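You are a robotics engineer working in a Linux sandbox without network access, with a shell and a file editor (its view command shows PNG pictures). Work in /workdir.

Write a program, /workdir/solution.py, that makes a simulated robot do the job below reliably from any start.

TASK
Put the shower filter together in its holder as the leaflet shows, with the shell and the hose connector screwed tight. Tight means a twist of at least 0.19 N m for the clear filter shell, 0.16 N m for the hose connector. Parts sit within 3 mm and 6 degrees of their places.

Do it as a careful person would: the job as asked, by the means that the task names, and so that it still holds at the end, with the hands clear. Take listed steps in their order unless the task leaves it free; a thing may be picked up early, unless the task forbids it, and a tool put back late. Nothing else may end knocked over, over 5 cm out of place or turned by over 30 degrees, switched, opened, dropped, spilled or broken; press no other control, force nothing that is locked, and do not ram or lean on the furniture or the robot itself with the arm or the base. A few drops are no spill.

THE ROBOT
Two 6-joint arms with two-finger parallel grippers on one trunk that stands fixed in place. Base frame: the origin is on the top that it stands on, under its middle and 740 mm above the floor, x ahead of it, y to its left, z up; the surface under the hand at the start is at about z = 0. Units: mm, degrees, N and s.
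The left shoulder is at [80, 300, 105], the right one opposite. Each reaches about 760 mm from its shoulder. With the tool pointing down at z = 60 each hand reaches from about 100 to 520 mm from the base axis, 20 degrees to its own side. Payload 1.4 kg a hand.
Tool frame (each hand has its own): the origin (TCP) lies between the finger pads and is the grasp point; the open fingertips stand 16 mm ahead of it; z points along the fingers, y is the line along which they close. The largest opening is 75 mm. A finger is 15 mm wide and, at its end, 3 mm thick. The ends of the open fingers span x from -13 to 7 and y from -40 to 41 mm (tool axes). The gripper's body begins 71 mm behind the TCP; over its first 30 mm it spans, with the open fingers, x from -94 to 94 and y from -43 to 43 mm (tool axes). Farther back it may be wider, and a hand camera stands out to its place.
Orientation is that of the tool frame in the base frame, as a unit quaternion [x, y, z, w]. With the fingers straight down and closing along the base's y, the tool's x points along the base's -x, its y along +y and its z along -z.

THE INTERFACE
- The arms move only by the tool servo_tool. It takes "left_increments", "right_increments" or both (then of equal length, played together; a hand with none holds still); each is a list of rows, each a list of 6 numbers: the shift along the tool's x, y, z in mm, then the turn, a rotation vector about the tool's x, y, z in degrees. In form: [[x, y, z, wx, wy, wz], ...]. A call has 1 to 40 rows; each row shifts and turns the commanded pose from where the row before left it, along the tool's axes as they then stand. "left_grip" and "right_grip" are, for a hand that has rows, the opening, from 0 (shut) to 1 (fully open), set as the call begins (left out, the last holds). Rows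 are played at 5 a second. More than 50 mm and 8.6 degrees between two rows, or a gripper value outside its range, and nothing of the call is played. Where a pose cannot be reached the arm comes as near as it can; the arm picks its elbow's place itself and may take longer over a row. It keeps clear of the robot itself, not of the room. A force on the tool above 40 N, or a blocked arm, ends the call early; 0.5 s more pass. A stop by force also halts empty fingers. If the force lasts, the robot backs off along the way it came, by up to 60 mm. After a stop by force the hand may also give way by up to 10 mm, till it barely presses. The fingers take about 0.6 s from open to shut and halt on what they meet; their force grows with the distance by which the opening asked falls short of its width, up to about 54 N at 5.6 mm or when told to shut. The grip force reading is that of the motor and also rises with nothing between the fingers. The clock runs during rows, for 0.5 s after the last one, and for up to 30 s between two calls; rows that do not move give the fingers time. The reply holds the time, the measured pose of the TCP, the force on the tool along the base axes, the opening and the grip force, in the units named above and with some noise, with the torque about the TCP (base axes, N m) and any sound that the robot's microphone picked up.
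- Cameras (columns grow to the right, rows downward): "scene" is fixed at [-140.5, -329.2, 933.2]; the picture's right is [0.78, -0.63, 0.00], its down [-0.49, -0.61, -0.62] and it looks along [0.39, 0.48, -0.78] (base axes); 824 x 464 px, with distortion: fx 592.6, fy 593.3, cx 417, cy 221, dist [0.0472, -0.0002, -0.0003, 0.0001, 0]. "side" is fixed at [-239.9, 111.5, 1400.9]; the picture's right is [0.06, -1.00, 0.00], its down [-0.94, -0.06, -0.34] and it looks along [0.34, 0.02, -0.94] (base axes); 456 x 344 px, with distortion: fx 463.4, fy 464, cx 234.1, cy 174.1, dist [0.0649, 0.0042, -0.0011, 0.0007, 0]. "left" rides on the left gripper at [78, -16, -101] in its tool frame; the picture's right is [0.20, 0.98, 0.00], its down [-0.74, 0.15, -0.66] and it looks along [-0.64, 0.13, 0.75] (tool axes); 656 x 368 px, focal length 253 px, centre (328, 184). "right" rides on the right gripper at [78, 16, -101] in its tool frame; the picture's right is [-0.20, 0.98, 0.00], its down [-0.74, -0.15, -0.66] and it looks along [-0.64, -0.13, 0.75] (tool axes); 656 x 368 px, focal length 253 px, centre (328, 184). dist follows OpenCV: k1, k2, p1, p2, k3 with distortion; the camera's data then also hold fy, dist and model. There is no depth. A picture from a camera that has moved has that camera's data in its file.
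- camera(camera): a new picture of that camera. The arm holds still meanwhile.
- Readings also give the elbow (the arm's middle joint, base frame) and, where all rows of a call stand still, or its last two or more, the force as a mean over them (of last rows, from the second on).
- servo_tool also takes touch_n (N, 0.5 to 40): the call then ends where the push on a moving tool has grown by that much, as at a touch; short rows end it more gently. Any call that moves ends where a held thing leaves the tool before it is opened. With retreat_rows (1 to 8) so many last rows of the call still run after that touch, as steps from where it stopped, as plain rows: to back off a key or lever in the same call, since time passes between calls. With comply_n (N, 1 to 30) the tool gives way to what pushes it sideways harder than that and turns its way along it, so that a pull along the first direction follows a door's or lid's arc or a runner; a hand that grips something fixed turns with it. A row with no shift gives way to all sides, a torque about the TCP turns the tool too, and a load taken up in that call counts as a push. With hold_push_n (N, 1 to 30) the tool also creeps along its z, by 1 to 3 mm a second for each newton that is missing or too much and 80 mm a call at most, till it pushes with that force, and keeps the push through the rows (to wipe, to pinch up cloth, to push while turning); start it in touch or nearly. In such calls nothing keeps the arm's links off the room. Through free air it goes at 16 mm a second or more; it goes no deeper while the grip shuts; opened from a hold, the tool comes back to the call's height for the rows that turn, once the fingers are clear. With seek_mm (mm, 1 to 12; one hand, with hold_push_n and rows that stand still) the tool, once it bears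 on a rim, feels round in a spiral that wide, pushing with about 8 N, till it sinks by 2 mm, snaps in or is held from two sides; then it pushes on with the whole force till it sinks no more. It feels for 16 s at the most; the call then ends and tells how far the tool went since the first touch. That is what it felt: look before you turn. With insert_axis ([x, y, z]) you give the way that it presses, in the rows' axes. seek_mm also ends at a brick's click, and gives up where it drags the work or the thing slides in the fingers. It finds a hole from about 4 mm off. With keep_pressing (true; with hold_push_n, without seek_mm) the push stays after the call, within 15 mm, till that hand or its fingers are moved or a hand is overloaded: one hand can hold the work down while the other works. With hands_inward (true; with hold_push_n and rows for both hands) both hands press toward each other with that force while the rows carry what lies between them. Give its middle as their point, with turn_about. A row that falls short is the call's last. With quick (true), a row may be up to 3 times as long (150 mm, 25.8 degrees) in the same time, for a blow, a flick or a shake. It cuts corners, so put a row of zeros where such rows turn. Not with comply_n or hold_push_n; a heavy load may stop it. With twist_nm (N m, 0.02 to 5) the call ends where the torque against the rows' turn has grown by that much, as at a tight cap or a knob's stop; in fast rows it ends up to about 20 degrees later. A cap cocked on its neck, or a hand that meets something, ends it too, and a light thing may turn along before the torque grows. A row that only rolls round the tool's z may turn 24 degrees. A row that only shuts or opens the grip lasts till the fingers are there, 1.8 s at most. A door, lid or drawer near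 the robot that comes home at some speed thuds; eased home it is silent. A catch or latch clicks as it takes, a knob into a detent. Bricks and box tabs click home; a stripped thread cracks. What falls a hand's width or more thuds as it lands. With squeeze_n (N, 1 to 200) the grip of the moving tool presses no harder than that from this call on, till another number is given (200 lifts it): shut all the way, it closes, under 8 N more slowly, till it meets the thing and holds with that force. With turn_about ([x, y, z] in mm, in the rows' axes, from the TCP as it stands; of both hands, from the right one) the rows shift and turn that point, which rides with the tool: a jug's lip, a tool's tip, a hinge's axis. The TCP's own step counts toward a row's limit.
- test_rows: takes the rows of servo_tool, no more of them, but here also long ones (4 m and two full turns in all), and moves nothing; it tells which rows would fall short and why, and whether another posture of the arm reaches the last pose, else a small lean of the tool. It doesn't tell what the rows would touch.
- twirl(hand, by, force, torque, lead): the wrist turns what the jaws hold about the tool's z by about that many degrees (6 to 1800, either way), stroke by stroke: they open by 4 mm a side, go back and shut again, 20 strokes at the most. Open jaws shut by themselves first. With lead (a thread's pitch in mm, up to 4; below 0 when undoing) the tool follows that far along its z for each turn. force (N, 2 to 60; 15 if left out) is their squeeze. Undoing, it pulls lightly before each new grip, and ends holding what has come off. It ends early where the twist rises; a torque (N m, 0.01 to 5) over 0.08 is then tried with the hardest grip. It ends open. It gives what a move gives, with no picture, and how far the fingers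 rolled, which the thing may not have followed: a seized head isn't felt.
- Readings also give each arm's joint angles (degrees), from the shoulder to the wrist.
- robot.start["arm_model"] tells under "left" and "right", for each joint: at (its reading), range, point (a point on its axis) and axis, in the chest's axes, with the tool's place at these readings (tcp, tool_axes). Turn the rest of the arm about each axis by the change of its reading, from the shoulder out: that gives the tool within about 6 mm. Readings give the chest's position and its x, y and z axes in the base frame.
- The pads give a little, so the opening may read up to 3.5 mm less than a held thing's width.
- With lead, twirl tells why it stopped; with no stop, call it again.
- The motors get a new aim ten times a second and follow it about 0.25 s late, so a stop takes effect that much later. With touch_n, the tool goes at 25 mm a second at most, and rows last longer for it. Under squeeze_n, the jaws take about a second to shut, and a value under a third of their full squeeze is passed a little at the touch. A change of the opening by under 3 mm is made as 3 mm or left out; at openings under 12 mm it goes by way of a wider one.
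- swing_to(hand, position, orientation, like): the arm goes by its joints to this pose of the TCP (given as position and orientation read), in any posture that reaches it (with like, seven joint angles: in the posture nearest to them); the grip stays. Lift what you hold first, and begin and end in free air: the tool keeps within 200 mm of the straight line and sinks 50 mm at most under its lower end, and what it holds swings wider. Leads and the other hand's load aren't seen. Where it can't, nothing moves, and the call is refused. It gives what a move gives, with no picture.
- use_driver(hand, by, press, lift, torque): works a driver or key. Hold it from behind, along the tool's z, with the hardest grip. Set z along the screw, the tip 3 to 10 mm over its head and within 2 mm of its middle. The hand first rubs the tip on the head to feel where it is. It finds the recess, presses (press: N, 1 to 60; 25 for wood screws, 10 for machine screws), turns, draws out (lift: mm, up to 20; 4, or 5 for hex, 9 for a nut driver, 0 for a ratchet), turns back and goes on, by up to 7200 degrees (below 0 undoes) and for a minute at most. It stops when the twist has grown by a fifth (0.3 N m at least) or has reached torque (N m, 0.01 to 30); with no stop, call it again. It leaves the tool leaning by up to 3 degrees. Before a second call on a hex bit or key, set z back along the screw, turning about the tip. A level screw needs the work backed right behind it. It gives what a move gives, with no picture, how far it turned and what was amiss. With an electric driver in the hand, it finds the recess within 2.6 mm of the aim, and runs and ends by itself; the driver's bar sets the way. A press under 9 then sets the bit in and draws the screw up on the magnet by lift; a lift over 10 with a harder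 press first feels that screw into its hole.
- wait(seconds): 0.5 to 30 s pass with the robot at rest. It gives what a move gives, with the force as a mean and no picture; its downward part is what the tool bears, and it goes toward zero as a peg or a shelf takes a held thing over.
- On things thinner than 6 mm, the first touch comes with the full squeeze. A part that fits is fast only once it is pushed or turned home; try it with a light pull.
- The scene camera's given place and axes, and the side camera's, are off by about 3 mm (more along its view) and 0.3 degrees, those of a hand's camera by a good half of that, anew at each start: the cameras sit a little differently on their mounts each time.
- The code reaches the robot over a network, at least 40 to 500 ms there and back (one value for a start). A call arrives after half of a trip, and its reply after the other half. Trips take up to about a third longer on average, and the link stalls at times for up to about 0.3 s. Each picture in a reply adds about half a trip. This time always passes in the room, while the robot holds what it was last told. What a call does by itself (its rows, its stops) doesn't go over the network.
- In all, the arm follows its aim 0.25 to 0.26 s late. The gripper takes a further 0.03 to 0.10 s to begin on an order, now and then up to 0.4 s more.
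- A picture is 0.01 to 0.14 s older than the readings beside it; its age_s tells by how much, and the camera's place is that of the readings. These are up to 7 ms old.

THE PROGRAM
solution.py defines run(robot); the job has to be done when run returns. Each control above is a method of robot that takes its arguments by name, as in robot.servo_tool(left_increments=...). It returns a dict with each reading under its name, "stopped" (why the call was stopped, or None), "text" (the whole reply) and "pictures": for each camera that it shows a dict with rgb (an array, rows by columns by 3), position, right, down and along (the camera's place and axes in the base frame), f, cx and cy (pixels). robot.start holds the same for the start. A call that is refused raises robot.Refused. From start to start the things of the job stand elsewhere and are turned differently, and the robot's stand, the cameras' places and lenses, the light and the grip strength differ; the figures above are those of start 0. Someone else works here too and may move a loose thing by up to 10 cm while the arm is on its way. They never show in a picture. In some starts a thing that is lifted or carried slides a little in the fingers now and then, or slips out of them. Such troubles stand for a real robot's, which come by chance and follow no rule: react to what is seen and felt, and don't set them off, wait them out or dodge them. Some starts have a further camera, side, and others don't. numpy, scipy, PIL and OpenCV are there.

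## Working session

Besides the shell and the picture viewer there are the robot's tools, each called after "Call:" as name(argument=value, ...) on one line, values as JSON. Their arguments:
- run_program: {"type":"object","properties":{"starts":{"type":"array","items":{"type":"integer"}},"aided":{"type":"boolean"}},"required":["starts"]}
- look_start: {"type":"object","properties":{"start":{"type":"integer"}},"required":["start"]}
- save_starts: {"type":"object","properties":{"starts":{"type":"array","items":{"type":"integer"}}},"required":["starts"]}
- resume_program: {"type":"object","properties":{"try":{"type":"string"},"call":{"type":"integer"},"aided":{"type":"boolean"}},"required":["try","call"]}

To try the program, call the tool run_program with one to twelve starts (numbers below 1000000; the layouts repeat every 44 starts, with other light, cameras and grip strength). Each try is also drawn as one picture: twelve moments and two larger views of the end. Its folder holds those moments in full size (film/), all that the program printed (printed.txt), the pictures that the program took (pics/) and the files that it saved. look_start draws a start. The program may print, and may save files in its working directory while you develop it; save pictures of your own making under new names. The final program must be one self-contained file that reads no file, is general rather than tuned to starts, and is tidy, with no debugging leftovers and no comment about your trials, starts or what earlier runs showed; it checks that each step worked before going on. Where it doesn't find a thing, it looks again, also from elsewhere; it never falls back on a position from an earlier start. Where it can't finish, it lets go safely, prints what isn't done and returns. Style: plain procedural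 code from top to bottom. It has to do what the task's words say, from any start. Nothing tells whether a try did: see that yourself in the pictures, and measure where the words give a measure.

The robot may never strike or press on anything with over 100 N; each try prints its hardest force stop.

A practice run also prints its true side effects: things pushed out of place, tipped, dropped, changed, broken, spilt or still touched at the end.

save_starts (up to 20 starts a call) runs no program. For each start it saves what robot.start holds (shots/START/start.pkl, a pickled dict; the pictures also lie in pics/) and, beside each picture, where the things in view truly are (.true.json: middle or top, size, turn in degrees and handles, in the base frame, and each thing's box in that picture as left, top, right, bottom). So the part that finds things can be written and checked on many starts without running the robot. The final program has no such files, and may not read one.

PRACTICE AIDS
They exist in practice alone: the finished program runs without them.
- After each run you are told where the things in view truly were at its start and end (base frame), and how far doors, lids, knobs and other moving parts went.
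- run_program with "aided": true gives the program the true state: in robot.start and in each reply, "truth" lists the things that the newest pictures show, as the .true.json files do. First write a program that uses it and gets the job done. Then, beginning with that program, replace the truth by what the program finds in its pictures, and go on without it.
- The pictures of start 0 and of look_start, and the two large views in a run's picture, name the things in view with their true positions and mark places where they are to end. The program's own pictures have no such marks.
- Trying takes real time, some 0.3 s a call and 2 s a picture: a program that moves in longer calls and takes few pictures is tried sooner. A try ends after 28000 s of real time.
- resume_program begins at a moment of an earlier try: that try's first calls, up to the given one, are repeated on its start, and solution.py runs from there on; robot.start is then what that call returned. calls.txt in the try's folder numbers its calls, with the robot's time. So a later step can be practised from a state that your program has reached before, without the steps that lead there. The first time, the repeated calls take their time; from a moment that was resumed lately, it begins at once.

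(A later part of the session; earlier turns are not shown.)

```bash
cd /workdir && cat lib/e_find.py
```

```text
# ---------------------------------------------------------------- finding things anywhere on the table

REACHABLE = np.array([[-40.0, -620.0], [690.0, 620.0]])
FOOT_PLATE = np.array([(x, y, z) for x in (22, 102) for y in (194, 406) for z in (0, 8)], float)
LEAFLET_CORNERS = LEAFLET * [(x, y, z) for x, z in ((-1, 0), (0.39, 1), (1, 0)) for y in (-1, 1)]
CIRCLE = turn(2, np.arange(0, 360, 15))[..., 0]
PLAINEST_FIRST = ["strainer", "sleeve", "core", "shell", "connector"]


def hulls(name):
    """A thing's convex pieces, each as points."""
    if name == "leaflet":
        return [LEAFLET_CORNERS]
    pieces = [np.vstack([r * CIRCLE + z * UP for z in (z0, z1)]) for r, z0, z1 in SHAPES[name].solids]
    if name == "holder":
        pieces.append(PLATE * [(x, y, z) for x in (-1, 1) for y in (-1, 1) for z in (0, 1)])
    return pieces


def paint(view, mask, pieces, pose, corner=(0, 0)):
    """Fills the outlines of convex pieces at a pose into a mask whose corner lies at that pixel."""
    for piece in pieces:
        seen = apply(inv(view.pose) @ pose, piece)
        front, back = seen[seen[:, 2] > 20], seen[seen[:, 2] <= 20, None]
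        if len(front):
            cuts = front + (back - front) * (front[:, 2:] - 20) / (front[:, 2:] - back[..., 2:])
            uv = (pixels(view, np.vstack([front, *cuts])) - corner).clip(-15000, 15000)
            cv2.fillConvexPoly(mask, cv2.convexHull((8 * uv).round().astype(np.int32)), 1, shift=3)
    return mask


def robot_mask(view):
    """The pixels that show the robot itself."""
    mask = 1 - view.free
    balls = [MAST_BALLS]
    for hand in SIDE:
        paint(view, mask, [FOOT_PLATE * [1, SIDE[hand], 1]], np.eye(4))
        balls.append(stand_balls(hand, true_joints(hand)))
        middles, radii = arm_balls(hand, true_joints(hand), job.arms[hand].opening, job.arms[hand].load)
        balls.append(np.c_[middles, radii][-8 if hand == view.camera else 0:])
    for *middle, r in np.vstack(balls):
        ray = middle - view.pose[:3, 3]
        across = np.linalg.svd(ray[None])[2][1:]
        if norm(ray) > r + 40:
            paint(view, mask, [middle + (r + 14) * CIRCLE[:, :2] @ across], np.eye(4))
    return mask


def on_table(view, uv, height):
    """Where the rays of pixels reach that height."""
    rays = np.concatenate([uv, np.ones_like(uv[..., :1])], -1) @ (view.pose[:3, :3] @ inv(view.lens)).T
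    return view.pose[:3, 3] + rays * (height - view.pose[2, 3]) / np.minimum(rays[..., 2:], -1e-3)


def in_reach(places, more=0):
    """Which places lie on the bench and within reach, or so much farther."""
    low, high = np.maximum(REACHABLE[0] - [0, more], bench()[0]), np.minimum(REACHABLE[1] + more, bench()[1])
    return ((places[..., :2] > low) & (places[..., :2] < high)).all(-1)


def ramp(value, zero, one):
    return np.clip((value - zero) / (one - zero), 0, 1).astype(np.float32)


def sort_colours(view):
    """Adds to a view how much each pixel looks like the table and like each thing."""
    rgb = cv2.GaussianBlur(view.rgb.astype(np.float32), (0, 0), 0.6) + 8
    light, blue = np.log(rgb.mean(-1)), np.log(rgb[..., 2] / rgb[..., 0])
    places = on_table(view, np.dstack(np.meshgrid(np.arange(light.shape[1]), np.arange(light.shape[0]))), 0.0)
    view.robot, view.beyond = robot_mask(view), ~in_reach(places, 40)
    table = ~view.beyond & (view.robot == 0) & (blue > 0.08)
    table &= blue > 0.75 * np.median(np.append(blue[table], 0.4))

    def usual(values):
        overall = np.median(np.append(values[table], 0.4))
        return (cv2.blur(values * table, (101, 101)) + 0.02 * overall) / (cv2.blur(1.0 * table, (101, 101)) + 0.02)

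    glare = ramp(np.exp(usual(light)), 135, 195)
    light, blue = light - usual(light), (blue - usual(blue)) / (1 - 0.3 * glare)
    rough = view.rough = np.sqrt(np.abs(cv2.blur(light ** 2, (5, 5)) - cv2.blur(light, (5, 5)) ** 2))
    view.table = ramp(blue, -0.19, -0.09) * ramp(light, -1.2, -0.8) * ramp(light, 0.55, 0.35)
    other, black = 1 - view.table, ramp(light, -0.95, -1.35)
    orange = cv2.dilate(ramp(blue, -0.65, -0.95) * ramp(light, -1.2, -0.7), np.ones((5, 5)))
    plain = other * (1 - orange)
    grain = view.lens[0, 0] / max(view.pose[2, 3], 120)
    busy, near_busy = (ramp(cv2.GaussianBlur(np.minimum(rough, 0.3), (0, 0), size * grain), low, high)
                       for size, low, high in ((2.2, 0.06, 0.17), (5.5, 0.03, 0.11)))
    chrome = np.maximum(near_busy * ramp(view.pose[2, 3], 340, 270), 0.4) * plain * (1 - 0.6 * black)
    view.like = {"leaflet": other * (0.5 + 0.5 * ramp(light, -0.3, 0.1)),
                 "holder": plain * np.maximum(ramp(light, 0.0, -0.3), 0.6 * ramp(rough, 0.1, 0.25)),
                 "strainer": other * (0.3 + 0.7 * orange) * (1 - black),
                 "core": np.maximum(black, other * ramp(light, -0.6, -0.9)),
                 "sleeve": plain * np.maximum(ramp(blue, -0.27, -0.39) * ramp(light + 0.3 * glare, -0.6, 0.0), 0.35),
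                 "shell": np.maximum(other, ramp(blue, -0.05, -0.12)) * (1 - orange) * (1 - black)
                 * (0.7 + 0.3 * ramp(blue, -0.46, -0.36) * ramp(light, -0.7, -0.3)),
                 "connector": np.maximum(chrome, busy) * (1 - orange)}
    view.table *= view.free


def evidence(view, name):
    """For each pixel, what speaks for its lying inside a thing's outline, and just outside it."""
    if not hasattr(view, "like"):
        sort_colours(view)
    taken = np.zeros_like(view.free)
    for other, pose in job.things.items():
        if other != name:
            paint(view, taken, [1.06 * LEAFLET_CORNERS] if other == "leaflet" else hulls(other), pose)
    open_ = (cv2.dilate(taken, np.ones((5, 5), np.uint8)) | view.robot | view.beyond) == 0
    like = view.like[name]
    return np.dstack([open_ * (1.4 * like - 0.4) * (1 - view.table * (like < 0.5)) - view.table * (like < 0.5),
                      -0.8 * open_ * (like + 1 - view.table) / 2]).astype(np.float32)


def match(view, gains, name, pose, slack):
    """How well a picture bears out a thing within so many mm of a pose (1 at best), and where it fits best."""
    pieces = hulls(name)
    points = np.vstack(pieces)
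    middle = (points.min(0) + points.max(0)) / 2
    size, middle = norm(points - middle, axis=1).max(), apply(pose, middle[None])[0]
    ray = apply(inv(view.pose), middle[None])[0]
    if ray[2] < 0.5 * size + 20:
        return 0.0, pose
    cell = size / (36 if name == "leaflet" else 18)
    half, play = int(1.15 * size / cell) + 5, int(slack / cell) + 1
    swing = Rotation.align_vectors([ray], [UP])[0].as_matrix()
    aimed = SimpleNamespace(pose=view.pose @ frame(axes=swing),
                            lens=np.array([[norm(ray) / cell, 0, half + play], [0, norm(ray) / cell, half + play], [0, 0, 1]]))
    patch = cv2.warpPerspective(gains, aimed.lens @ swing.T @ inv(view.lens), (2 * (half + play) + 1,) * 2)
    inside = paint(aimed, np.zeros((2 * half + 1,) * 2, np.uint8), pieces, pose, (play, play))
    rim = cv2.dilate(inside, np.ones((9, 9), np.uint8)) - cv2.dilate(inside, np.ones((3, 3), np.uint8))
    if name == "shell" and upright(pose):  # From above, its clear wall hardly shows: its cap has to tell.
        inside = inside + 5 * paint(aimed, np.zeros_like(inside), pieces[1:], pose, (play, play))
    template = np.dstack([inside / inside.sum(), rim / max(rim.sum(), 1)]).astype(np.float32)
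    shifts = np.hypot(*np.mgrid[-play:play + 1, -play:play + 1]) / play
    _, score, _, at = cv2.minMaxLoc(cv2.matchTemplate(patch, template, cv2.TM_CCORR) - 0.02 * shifts ** 2)
    shift = on_table(aimed, np.array(at) + half, middle[2]) - middle
    return score, frame(shift * [1, 1, 0] * (norm(shift) < 5 * (slack + cell))) @ pose


def spots(view, gains, name):
    """The places on the table where a picture has the most of a thing's look."""
    if name == "leaflet":
        return [np.array([x, y, 0.0]) for x in (460, 560, 660) for y in range(-400, 401, 100)]
    part = SHAPES[name]
    width = 0.5 * part.radius * view.lens[0, 0] / max(1.25 * view.pose[2, 3], 150)
    heat, found = cv2.GaussianBlur(np.maximum(gains[..., 0], 0) ** 2, (0, 0), max(width, 1.5)), []
    for _ in range(8):
        _, top, _, at = cv2.minMaxLoc(heat)
        cv2.circle(heat, at, int(4 * width) + 2, 0, -1)
        if top > 0.08:
            found.append(on_table(view, np.array(at), min(part.height / 2, 30)) * [1, 1, 0])
    return found


def grounded(name, pose):
    """The pose raised or lowered so that the part just touches the table."""
    return rise(-apply(pose, np.vstack(hulls(name)))[:, 2].min()) @ pose


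def resting(name, tilt):
    """A part's poses on the table at this tilt, with its middle over the origin."""
    pose = grounded(name, frame(axes=turn(1, tilt)) @ rise(-SHAPES[name].height / 2))
    return spin(np.arange(0, 360, 15) if tilt % 180 else [0]) @ pose


def middle_of(name, pose):
    return pose[:3, 3] + pose[:3, 2] * (SHAPES[name].height / 2 if name in SHAPES else 0)


def about_middle(name, pose, angle):
    """The pose turned about the upright line through the thing's middle."""
    middle = frame(middle_of(name, pose))
    return middle @ spin(angle) @ inv(middle) @ pose


def upright(pose):
    return pose[2, 2] > 0.9


def detect(name, views):
    """The pose of a thing that the pictures bear out best, and how well."""
    gains = [evidence(view, name) for view in views]
    if name in PARTS:
        rests = np.concatenate([resting(name, tilt) for tilt in SHAPES[name].rests])
    else:
        rests = spin(np.arange(-32, 33, 8) if name == "leaflet" else np.arange(-90, 90, 10))
    trials = []
    for view, gain in zip(views, gains):
        for spot in spots(view, gain, name):
            slack = 60 if name == "leaflet" else 0.4 * SHAPES[name].height + 8
            score, pose = max((match(view, gain, name, frame(spot) @ rest, slack) for rest in rests), key=lambda m: m[0])
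            passed = any(norm(pose[:2, 3] - place[:2]) < 90 for other, place in job.passed if other == name)
            if score > 0.1 and in_reach(pose[:3, 3], 40 if name == "leaflet" else 0) and not passed:
                trials.append((score, view, gain, pose))
    best, most = None, 0.0
    for _, view, gain, pose in sorted(trials, key=lambda t: -t[0])[:8]:
        for step in (3.0, 1.5):
            turned = [about_middle(name, pose, step * k) for k in (0, -1, 1)]
            pose = max((match(view, gain, name, p, 12) for p in turned), key=lambda m: m[0])[1]
        matches = [match(other, other_gain, name, pose, max(other.slack, view.slack)) for other, other_gain in zip(views, gains)]
        scores = np.array([score for score, _ in matches])
        if scores.sum() > most:
            weights = np.maximum(scores, 0) ** 3 / np.array([other.slack for other in views]) ** 2
            best, most = frame(np.average([p[:3, 3] for _, p in matches], 0, weights), pose[:3, :3]), scores.sum()
    return best, most


def fit_on_table(view, name, pose):
    """Fits the edges of a loose part near a pose."""
    if abs(pose[2, 2]) > 0.9:
        return locate(view, name, pose, [8, 8, 2.5, 0.5, 0.5, 0.01], 8)
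    return locate(view, name, pose, [2.5, 8, 8, 8, 0.5, 0.01], 8, [about_middle(name, pose, angle) for angle in (-5, 0, 5)])


def fit_leaning(view, name, flat):
    """Betters the fit of a loose part where it leans on a thing or on the robot, or rests on the holder's plate."""
    middle = frame(middle_of(name, flat.pose))
    gaps = [distance_to(other, pose, middle[:3, 3]) for other, pose in job.things.items() if other != name]
    if min(gaps + [middle[0, 3] - FOOT_PLATE[:, 0].max()]) > np.hypot(SHAPES[name].radius, SHAPES[name].height / 2) + 8:
        return flat
    leans = [spin(way) @ frame(axes=turn(0, lean)) @ spin(-way) for way in range(0, 360, 45) for lean in (12, 28)]
    trials = [grounded(name, middle @ lean @ inv(middle) @ flat.pose) for lean in leans] + [rise(PLATE[2]) @ flat.pose]
    fit = locate(view, name, flat.pose, [20, 20, 20, 20, 20, 0.01], 22, trials)
    turned, raised = norm(nudge_of(inv(flat.pose) @ fit.pose)[3:]), fit.pose[2, 3] - grounded(name, fit.pose)[2, 3]
    if fit.support > max(1.25 * flat.support, 0.22) and -5 < raised < 16 and (turned > 7 or raised > 6):
        return SimpleNamespace(pose=fit.pose, support=fit.support / 1.15)
    return flat


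def see_part(view, name, slack):
    """Measures a loose part within so many mm of where it is thought to be. Returns how well it is borne out."""
    score, pose = match(view, evidence(view, name), name, job.things[name], slack)
    fit = max((fit_on_table(view, name, start) for start in (pose, job.things[name])), key=lambda fit: fit.support)
    print("   see_part", name, round(score, 2), round(fit.support, 2))
    merit = max(score + fit.support, 2.2 * fit.support if fit.points > 50 else -1)
    if merit > 0.5:
        job.things[name] = fit.pose if fit.support > 0.12 else pose
    return merit


def glitter(view, pose):
    """How much glitters where the shell at this pose has its metal band and its threaded stub."""
    rings = [(r * CIRCLE + z * UP) for r, z in ((28.5, 86.5), (6.0, 93.0), (6.0, 98.0))]
    shares = []
    for points in (rings[0], np.vstack(rings[1:])):
        seen = apply(inv(view.pose) @ pose, points)
        u, v = pixels(view, seen[usable(view, seen)]).round().astype(int).T
        shares.append(ramp(view.rough[v, u], 0.06, 0.2).sum() / max(len(u), 8))
    return np.mean(shares)


def likely_rests(view, gains, name, place):
    """The poses in which a part at this place may rest, going by its patch of colour and by its edges."""
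    for tilt in SHAPES[name].rests:
        rests = frame(place * [1, 1, 0]) @ resting(name, tilt)
        best = max((match(view, gains, name, rest, 15) for rest in rests), key=lambda m: m[0])[1]
        yield best
        if len(rests) > 1:
            yield about_middle(name, best, 180)
            if name in ("strainer", "connector"):
                yield from (grounded(name, pose) for pose in search(view, name, rests, 16, in_view(), 2))


def likeness(view, gains, name, fit):
    """How well a close picture bears a fit out. A fallen connector mirrors the table and so has faint edges."""
    merit = match(view, gains, name, fit.pose, 2)[0] + 1.5 * fit.support
    if name == "shell":
        return merit + 0.6 * glitter(view, fit.pose)
    return merit + (0.05 if upright(fit.pose) else 0.15 if name == "connector" else 0.0)


def recognise(view, name):
    """Seeks a part in the whole of a close picture, standing, lying or leaning. Returns whether it is there."""
    gains, (pose, score) = evidence(view, name), detect(name, [view])
    guesses = [job.things[name], *(likely_rests(view, gains, name, middle_of(name, pose)) if score > 0.2 else [])]
    ranked = []
    for guess in guesses:
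        fit = fit_leaning(view, name, fit_on_table(view, name, match(view, gains, name, guess, 25)[1]))
        ranked.append((likeness(view, gains, name, fit), fit.pose))
        print("   guess", np.round([ranked[-1][0], fit.support], 2), middle_of(name, fit.pose).round(), fit.pose[:3, 2].round(1))
    merit, pose = max(ranked, key=lambda r: r[0])
    there = merit > 0.85 * job.demands[name]
    if there:
        job.things[name] = pose
    return there


def inspect(name, hand):
    """Has a close look at a part and its neighbours, from a second side too if need be. Returns whether it is there."""
    roll = None
    for _ in range(4):
        middle = middle_of(name, job.things[name])
        q = viewpoint(hand, middle, 170, roll)
        if q is None:
            hand = other_hand(hand)
            continue
        park(other_hand(hand))
        travel(hand, q, FULL_OPENING)
        view = look(hand)
        for other in PARTS:
            if other in job.things and other != name and other not in job.seated and upright(job.things[other]):
                see_part(view, other, 16)
        if recognise(view, name):
            if norm(middle_of(name, job.things[name]) - middle) < 35:
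                return True
        elif roll is None:
            roll = q[5] - np.copysign(80, q[5])
        else:
            break
    del job.things[name]
    return False


def fixed_views():
    """The pictures of the fixed cameras, with both arms out of the way."""
    for hand in SIDE:
        park(hand)
    return [look(camera) for camera in job.cameras]


def survey_views(marks, hands=SIDE):
    """Yields pictures of the whole table from the raised hands, first those that show the most of these points."""
    def shown(hand, q):
        seen = apply(inv(camera_pose(hand, q, 0)), marks)
        return (usable(job.arms[hand].open_view, seen) / norm(seen, axis=1)).sum()

    stations = [(hand, RAISED + [swing * SIDE[hand], 0, 0, 0, -38 * way * SIDE[hand], 90 * way * SIDE[hand]])
                for hand in hands for swing, way in ((-75, 1), (-35, 1), (10, 1), (55, -1), (-100, -1), (-55, -1), (-10, -1))]
    for hand, q in sorted(stations, key=lambda station: -shown(*station)):
        if clearance(hand, q, FULL_OPENING, planned=True) > 15:
            park(other_hand(hand))
            travel(hand, q, FULL_OPENING)
            yield look(hand)


def round_about(place):
    return place * [1, 1, 0] + np.vstack([60 * CIRCLE[::4], 150 * CIRCLE[::2]])


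def nearer_hand(place):
    return "left" if place[1] > 0 else "right"


def find(name):
    """Seeks a part with the fixed cameras, then with those of the hands, and has a close look at each likely spot.

    After a search in vain, the next one is content with a poorer likeness and passes over no place.
    """
    near = job.last_seen.get(name, job.things["holder"][:3, 3])
    for views in chain([fixed_views()], ([view] for view in survey_views(round_about(near)))):
        pose, score = detect(name, views)
        if score > 0.25 * job.demands[name]:
            job.things[name] = pose
            if inspect(name, nearer_hand(pose[:3, 3])):
                return
    job.demands[name], job.passed = max(job.demands[name] - 0.15, 0.7), []
    raise Trouble("the %s is nowhere to be seen" % name)


def note_things(views, names):
    """Enters what the pictures show of these things."""
    for name in names:
        pose, score = detect(name, views)
        if score > (0.5 if name == "holder" else 0.3 if name == "leaflet" else 0.4):
            job.things[name] = pose
            if name == "holder":
                job.holder_guess, job.holder_doubt = pose, 0.6 * min(view.slack for view in views)


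def meet_holder():
    """Lets both arms learn from the holder. Returns whether one did; if not, what was seen is not to be trusted."""
    first = nearer_hand(job.things["holder"][:3, 3])
    job.hands = [hand for hand in (first, other_hand(first)) if learn_arm(hand)]
    if not job.hands:
        job.things = {}
        for arm in job.arms.values():
            arm.sightings = []
    return bool(job.hands)


def survey():
    """Finds the things roughly, learns from the holder where the hands truly are, and then looks at them all again."""
    fixed = [make_view(job.robot.start["pictures"][camera], camera) for camera in job.cameras]
    for view in fixed:
        sort_colours(view)
    for hand in SIDE:
        follow(hand, joint_line(hand, [true_joints(hand), LIFTED, parked(hand)]))
    fixed += fixed_views()
    from_hands = accumulate([view] for view in survey_views(round_about(np.array([400.0, 0.0, 0.0]))))
    for count, views in enumerate(chain([fixed], from_hands)):
        note_things(views, [name for name in ["leaflet", "holder"] + PLAINEST_FIRST if name not in job.things])
        if "holder" in job.things and ("leaflet" in job.things or count > 3) and meet_holder():
            break
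    else:
        raise Trouble("the holder is nowhere to be seen")
    if job.holder_doubt < 10:
        job.shift = frame(job.things["holder"][:3, 3] - job.holder_guess[:3, 3])
        for view in fixed:
            view.pose = job.shift @ view.pose
    marks = round_about(job.things["holder"][:3, 3])
    if "leaflet" in job.things:
        marks = np.vstack([marks, apply(job.things["leaflet"], np.tile(LEAFLET_CORNERS, (3, 1)))])
    views = fixed + [view for hand in job.hands for view in islice(survey_views(marks, [hand]), 1)]
    job.things = {name: pose for name, pose in job.things.items() if name not in PARTS}
    note_things(views, ["leaflet"] + PLAINEST_FIRST)
    for name in sorted(set(PARTS) & set(job.things), key=lambda name: -job.things[name][1, 3]):
        inspect(name, nearer_hand(job.things[name][:3, 3]))
```

```bash
cd /workdir && sed -n 1,330p lib/f_job.py
```

```text
# ---------------------------------------------------------------- planning a grip

TILTS = np.array([15, 20, 10, 25, 30, 0, 40, 45, 50, 55, 60, 70, 80, 90, 105, 120, 135, 150, -10, -20, -30, -40, -50, -60,
                  -75, -90, -110, -130, -150])
AROUND = np.arange(0, 360, 10)
STANDOFF = 50.0
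EMPTY = 6.0


def grip_on(name, tilt):
    """The tool's pose on a part, leaning by so many degrees from the part's axis."""
    depth = PAD_MIDDLE + 3 * abs(np.sin(np.radians(tilt))) * UP
    return frame(SHAPES[name].hold * UP, turn(1, -tilt) @ DOWNWARD) @ frame(-depth)


def open_for(name):
    return min(SHAPES[name].width + 18, FULL_OPENING)


def awkwardness(hand, poses, opening, close):
    """The cost of each run of tool poses (runs by poses): near joint stops, near things, or twisted."""
    q = joints_for(hand, poses)
    room = joint_room(hand, q).min(1)
    cost = np.full(len(poses), np.inf)
    fit = (room > 2.5) & (poses[..., 2, 2].max(1) < 0.3)
    if fit.any():
        gap = clearance(hand, q[fit], opening, close=close, planned=True).min(1)
        cost[fit] = (1.5 * np.maximum(10 - room[fit], 0) + 0.5 * np.maximum(16 - gap, 0) ** 2 + np.where(gap < 4.5, np.inf, 0)
                     + 0.4 * np.maximum(q[fit, -1, 1] - 35, 0) + 0.08 * np.abs(q[fit, -1, 4]) + 0.04 * np.abs(q[fit, -1, 5]))
    return cost


def on_holder(pose):
    return norm(pose[:2, 3] - job.things["holder"][:2, 3]) < 25 and pose[2, 3] > 35


def best_grasp(hand, name, rests, grip, close=()):
    """The cheapest tool pose with this grip on a part at any of these resting poses, and its cost."""
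    poses = (rests[:, None] @ spin(AROUND) @ grip).reshape(-1, 4, 4)
    poses = poses[np.abs(poses[:, 2, 1]) < 0.3]
    runs = np.stack([poses @ frame([0, 0, -STANDOFF]), rise(20.0) @ poses, poses], 1)
    close = [name, "table", *close] + (["holder"] + job.seated if on_holder(rests[0]) else [])
    costs = awkwardness(hand, runs, open_for(name), close) + 150 * np.abs(poses[:, 2, 1])
    return poses[costs.argmin()], costs.min()


def best_seating(hand, name, grip):
    """The cheapest tool pose with this grip on a part at its seat, and its cost. A screwed part needs room to turn."""
    part = SHAPES[name]
    poses = job.things["holder"] @ rise(part.seat) @ spin(AROUND) @ grip
    runs = rise(np.linspace(part.gates[0][0] - part.seat + 18, 0, 3)) @ poses[:, None]
    if name in SCREWED:
        turned = [np.roll(rise(part.thread) @ poses, steps, 0) for steps in (2, 4, 6, 8)]
        runs = np.concatenate([np.stack(turned, 1), runs], 1)
    costs = awkwardness(hand, runs, open_for(name), ["holder"] + job.seated)
    return poses[costs.argmin()], costs.min()


def seating_cost(hand, name, tilt):
    """What speaks against seating a part with this grip, in which it may come to sit some degrees askew."""
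    part = SHAPES[name]
    leaning = 0.4 * abs(tilt - 15) + (25 if tilt < 0 else 0) + 4 * max(abs(tilt) - 25, 0)
    pose, cost = best_seating(hand, name, grip_on(name, tilt))
    askew = np.array([rise(lift) @ pose @ inv(grip_on(name, tilt)) @ grip_on(name, tilt + off)
                      for off in (-6, 6) for lift in (0.0, part.gates[0][0] - part.seat + 18)])
    cramped = joint_room(hand, joints_for(hand, askew)).min() < 2.5
    return cost + leaning + 15 * cramped + np.fmax(joints_for(hand, pose)[1] - 35, 0)


def free_spots(name):
    """Free places on the table from which a hand can well take a standing part to its seat, with their costs."""
    places = np.array([(x, y, 0.0) for x in range(150, 451, 50) for y in range(-450, 451, 50)])
    room = np.min([distance_to(other, pose, places + 10 * UP) - (40 if other == "holder" else 0)
                   for other, pose in job.things.items() if other != name], 0)
    room = np.minimum(room, np.minimum(places[:, :2] - bench()[0], bench()[1] - places[:, :2]).min(1) - 60)
    costs = np.full(len(places), np.inf)
    for hand in job.hands:
        seating, tilt = min((seating_cost(hand, name, tilt), tilt) for tilt in TILTS[:7])
        for i in np.flatnonzero((room > 70) & (np.abs(norm(places - foot(hand), axis=1) - 350) < 90)):
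            costs[i] = min(costs[i], seating + best_grasp(hand, name, frame(places[i:i + 1]), grip_on(name, tilt))[1])
    costs += 0.5 * np.maximum(140 - room, 0) + 0.02 * norm(places - job.things["holder"][:3, 3], axis=1)
    return [(places[i], costs[i]) for i in np.argsort(costs) if np.isfinite(costs[i])]


def best_parking(hand, name, grip, spots):
    """Where a part in this grip is best put down: standing, leaning so that it rights itself, or else lying."""
    best, least = None, np.inf
    ways = [(resting(name, 0), 0)]
    ways += [(spin(AROUND[::3]) @ grounded(name, frame(axes=turn(1, lean))), 20 + lean) for lean in SHAPES[name].leans]
    lying = resting(name, SHAPES[name].rests[1])[0]
    ways += [(spin([angle, -angle]) @ lying, 120 + 0.3 * angle) for angle in (10, 45, 90, 135, 170)]
    spots = [spot for spot in spots if 230 < norm(spot[0] - foot(hand)) < 500][:10]
    for rests, penalty in ways:
        for place, cost in spots:
            if cost + penalty < least:
                facing = frame(place) @ spin(np.degrees(np.arctan2(*(foot(hand) - place)[1::-1])))
                pose, more = best_grasp(hand, name, facing @ rests, grip)
                if cost + penalty + more < least:
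                    best, least = pose, cost + penalty + more
    return best, least


def plan_grip(name, direct=True, close=()):
    """How best to take a part: straight to its seat, or first to a spot on the table from where that is easier."""
    rests = job.things[name][None]
    if name in ("core", "sleeve") and not upright(rests[0]):
        rests = np.stack([rests[0], rests[0] @ frame(SHAPES[name].height * UP, DOWNWARD)])
    grasps = [(hand, tilt, *best_grasp(hand, name, rests, grip_on(name, tilt), close))
              for hand in job.hands for tilt in TILTS]
    grasps = [(hand, tilt, pose, cost + sum(10 + 30 * (abs(tilt - then) < 12) for used, then in job.tried[name] if used == hand))
              for hand, tilt, pose, cost in grasps if np.isfinite(cost)]
    grasps.sort(key=lambda grasp: grasp[3])
    plan = SimpleNamespace(cost=np.inf)
    for hand, tilt, pose, cost in grasps:
        if direct and cost < plan.cost and (cost := cost + seating_cost(hand, name, tilt)) < plan.cost:
            plan = SimpleNamespace(cost=cost, hand=hand, tilt=tilt, pose=pose, direct=True)
    if plan.cost > 60:
        spots = free_spots(name)
        for hand, tilt, pose, cost in grasps:
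            cost += 25 + 0.1 * abs(tilt - 15)
            if cost < plan.cost and (cost := cost + best_parking(hand, name, grip_on(name, tilt), spots)[1]) < plan.cost:
                plan = SimpleNamespace(cost=cost, hand=hand, tilt=tilt, pose=pose, direct=False)
    return plan


# ---------------------------------------------------------------- taking a part and putting it down

def load_pose(hand):
    return true_tool(hand) @ job.arms[hand].load[1]


def still_holds(hand):
    """Whether the shut fingers have their load yet. A lost one is to be sought near the hand."""
    arm = job.arms[hand]
    if arm.opening < EMPTY:
        job.last_seen[arm.load[0]], arm.load = load_pose(hand)[:3, 3], None
    return arm.load is not None


def see_load(view):
    """Measures how the part sits in the fingers, where it may have slid or turned."""
    arm = job.arms[view.camera]
    name, held = arm.load
    if not still_holds(view.camera):
        raise Trouble("the %s has slipped out of the fingers" % name)
    tool = view.pose @ inv(arm.mount @ nudge(arm.errors[3]))
    fits = []
    for angles, slides, spread in (((-10, 0, 10), [0], [3, 1.5, 2, 0.7, 3, 0.01]),
                                   (range(-30, 31, 10), range(-10, 41, 5), [8, 1.5, 25, 0.7, 15, 0.01])):
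        trials = [tool @ frame(PAD_MIDDLE, turn(1, angle)) @ frame(-PAD_MIDDLE) @ held @ rise(-slide)
                  for angle in angles for slide in slides]
        fits.append(locate(view, name, tool @ held, spread, 12, trials))
    turned = norm(nudge_of(inv(fits[0].pose) @ fits[1].pose)[3:])
    fit = fits[int(fits[1].support > (1.08 + 0.025 * turned) * fits[0].support)]
    if fit.support < 0.1:
        raise Trouble("the %s cannot be made out in the fingers" % name)
    arm.load = name, inv(tool) @ fit.pose


def confirm(hand, name, slack):
    """Measures a loose part once more from where the hand is. Returns whether it is still in its place."""
    view, before = look(hand), job.things[name]
    merit = see_part(view, name, slack)
    there = merit > 0.5 or recognise(view, name) or merit > -0.1
    there = there and norm(middle_of(name, job.things[name]) - middle_of(name, before)) < 14
    if there and merit <= 0.5:
        job.things[name] = before
    return there


def take(name, plan):
    """Picks a part up."""
    hand, part, arm = plan.hand, SHAPES[name], job.arms[plan.hand]
    job.things[name] = plan.pose @ inv(grip_on(name, plan.tilt))
    park(other_hand(hand))
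    travel(hand, joints_for(hand, plan.pose @ frame([0, 0, -STANDOFF])), open_for(name), within=2.0)
    for back in (STANDOFF - 8, 0.0):
        if not on_holder(job.things[name]) and not confirm(hand, name, 20 if back else 6):
            job.tried[name].append((hand, plan.tilt))
            if not back:
                withdraw(hand)
            raise Trouble("the %s has moved" % name)
        pose = job.things[name] @ grip_on(name, plan.tilt)
        if back:
            glide(hand, pose @ frame([0, 0, -back]), within=2.0)
            glide(hand, pose, step=7.0)
    settle(hand, joints_for(hand, pose), 0.8)
    width = set_grip(hand, 0, part.squeeze, rows=7)
    if not part.width - 5 < width < part.width + 3:
        job.tried[name].append((hand, plan.tilt))
        set_grip(hand, open_for(name))
        withdraw(hand)
        raise Trouble("the fingers missed the " + name)
    held = inv(true_tool(hand)) @ job.things.pop(name)
    held[1, 3] -= (held @ rise(part.hold))[1, 3]
    arm.load = name, held
    glide(hand, rise(20.0) @ true_tool(hand))
    see_load(look(hand))


def withdraw(hand):
    """Backs the open hand off what it stands round."""
    tool = true_tool(hand)
    ways = [tool @ frame([0, 0, -40]), tool @ frame([0, 0, -20]), rise(30.0) @ tool, rise(12.0) @ tool @ frame([0, 0, -12]),
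            tool_pose(hand, lifted(hand, true_joints(hand), 45.0))]
    q = joints_for(hand, np.array(ways))
    merit = np.minimum(clearance(hand, q, job.arms[hand].opening), 8) + np.where(joint_room(hand, q) > 1, 0, -np.inf)
    if np.isfinite(merit.max()):
        glide(hand, ways[merit.argmax()])


def let_go(hand):
    name, pose = job.arms[hand].load[0], load_pose(hand)
    job.arms[hand].load = None
    job.things.setdefault(name, pose)
    set_grip(hand, SHAPES[name].width + (8 if name == "strainer" else 16), rows=5)
    withdraw(hand)


def put_down(hand):
    """Puts the load on a free spot of the table."""
    name = job.arms[hand].load[0]
    pose, cost = best_parking(hand, name, inv(job.arms[hand].load[1]), free_spots(name))
    if not np.isfinite(cost):
        raise Trouble("there is no free spot for the " + name)
    rest = pose @ job.arms[hand].load[1]
    travel(hand, joints_for(hand, rise(20.0) @ pose))
    see_load(look(hand))
    pose = rest @ inv(job.arms[hand].load[1])
    glide(hand, rise(8.0) @ pose, step=5.0)
    dip(hand, rest[2, 3] - 7)
    job.things[name] = frame([*load_pose(hand)[:2, 3], rest[2, 3]], rest[:3, :3])
    let_go(hand)


# ---------------------------------------------------------------- seating a part

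HOVER = 7.0


def tool_for(hand, place, lean=0.0):
    """The tool's pose that holds the load, turned as it is now, with its foot at this place: upright, or leaning outward."""
    facing = turn(2, true_joints(hand)[0])
    return frame(place, facing @ turn(1, lean) @ facing.T @ turn(2, heading_of(load_pose(hand)))) @ inv(job.arms[hand].load[1])


def seat_of(name):
    return job.things["holder"] @ rise(SHAPES[name].seat)


def see_seated(view, name, up=1.2):
    """The fit of a part that is to sit in the holder."""
    return locate(view, name, seat_of(name), [1.2, 1.2, up, 0.3, 0.3, 0.01], 6)


def line_up(hand, height, onto, within, offset):
    """Brings the load's foot just over the top of what it goes onto, so that a dip of the shoulder sets it there upright."""
    arm, shift = job.arms[hand], np.zeros(3)
    for attempt in range(5):
        view = look(hand)
        sight_holder(view)
        see_load(view)
        top = job.things["holder"][:3, 3] + height * UP
        if onto != "holder":
            fit = see_seated(view, onto)
            if fit.support > 0.2 and fit.points > 20:
                shift = (apply(fit.pose, SHAPES[onto].height * UP[None])[0] - top) * [1, 1, 0]
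            elif fit.support < 0.08 and fit.points > 35 and not attempt:
                raise Trouble("the %s is not in its place" % onto)
        sweep = slopes_at(hand, arm.load[1][:3, 3])[:, 1]
        place = top + shift + offset + HOVER * sweep / sweep[2]
        off = -aside(hand, arm.load[1][:3, 3], place)[0]
        pose = tool_for(hand, place + 2 * UP, (HOVER + 2) / sweep[2])
        leaning = norm(nudge_of(inv(true_tool(hand)) @ pose)[3:]) > 1.8
        print("   off", off.round(2), "tilt", np.degrees(load_pose(hand)[:2, 2]).round(1))
        if norm(off[:2]) < within and abs(off[2]) < 4 and not leaning:
            break
        if off[2] > 7 or leaning:
            glide(hand, pose, step=6.0)
        trim(hand, arm.load[1][:3, 3], place, 0.75 * within, 3.0)
        print("   trimmed", -aside(hand, arm.load[1][:3, 3], place)[0].round(2))


def dip(hand, height):
    """Lowers or lifts the load's foot by the shoulder alone, which keeps it on its line. Returns the height reached."""
    fall = (height - load_pose(hand)[2, 3]) / slopes_at(hand, job.arms[hand].load[1][:3, 3])[2, 1]
    go(hand, true_joints(hand) + np.outer(np.linspace(0, fall, 7)[1:], np.eye(6)[1]), free=False)
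    print("   dip", load_pose(hand)[:3, 3].round(1), height, job.reply.get(hand + "_mean force"))
    return load_pose(hand)[2, 3]


def lower(hand, height, step):
    """Lowers the load in steps along the holder's axis, till it is at that height or rests on something."""
    start, place = load_pose(hand)[:3, 3], job.things["holder"][:3, 3] + height * UP
    for goal in np.linspace(start, place, int(max(start[2] - height, 0) / step) + 2)[1:]:
        glide(hand, tool_for(hand, goal), step=4.0, free=False)
        print("   low", (load_pose(hand)[:3, 3] - goal).round(1), round(goal[2], 1), job.reply.get(hand + "_mean force"))
        if load_pose(hand)[2, 3] - goal[2] > 9:
            break


def pass_gate(hand, height, onto, within):
    """Sets the load into or over what stands at that height; where it catches, tries again a little to the side."""
    name, part = job.arms[hand].load[0], SHAPES[job.arms[hand].load[0]]
    for offset in ((0, 0), (-1, 0), (0, 0), (-1, 1.3), (-1, -1.3), (1.3, 0), (-2.5, 0)):
        line_up(hand, height, onto, within, turn(2, true_joints(hand)[0])[:, :2] @ offset)
        reached = dip(hand, height - 8)
        if name in SCREWED and height == part.gates[-1][0]:
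            if start_thread(hand):
                return
        elif height - part.seat < 8 or reached < height - 4 or dip(hand, height - 12) < height - 4:
            return
        dip(hand, height + HOVER + 2)
    raise Trouble("the %s does not go onto the %s" % (name, onto))


def seat(hand):
    """Brings the load to its place in the holder and lets go of it."""
    arm = job.arms[hand]
    name, part = arm.load[0], SHAPES[arm.load[0]]
    if not on_holder(load_pose(hand)):
        pose, cost = best_seating(hand, name, inv(arm.load[1]))
        if not np.isfinite(cost):
            raise Trouble("the hand cannot reach the holder with the " + name)
        above = joints_for(hand, rise(part.gates[0][0] - part.seat + np.array([42, 34, 26, 18])) @ pose)
        travel(hand, above[(joint_room(hand, above) > 2).argmax()])
    for number, (height, onto, within) in enumerate(part.gates):
        if load_pose(hand)[2, 3] > height - 3:
            if number:
                lower(hand, height + HOVER + 3, 25.0)
```

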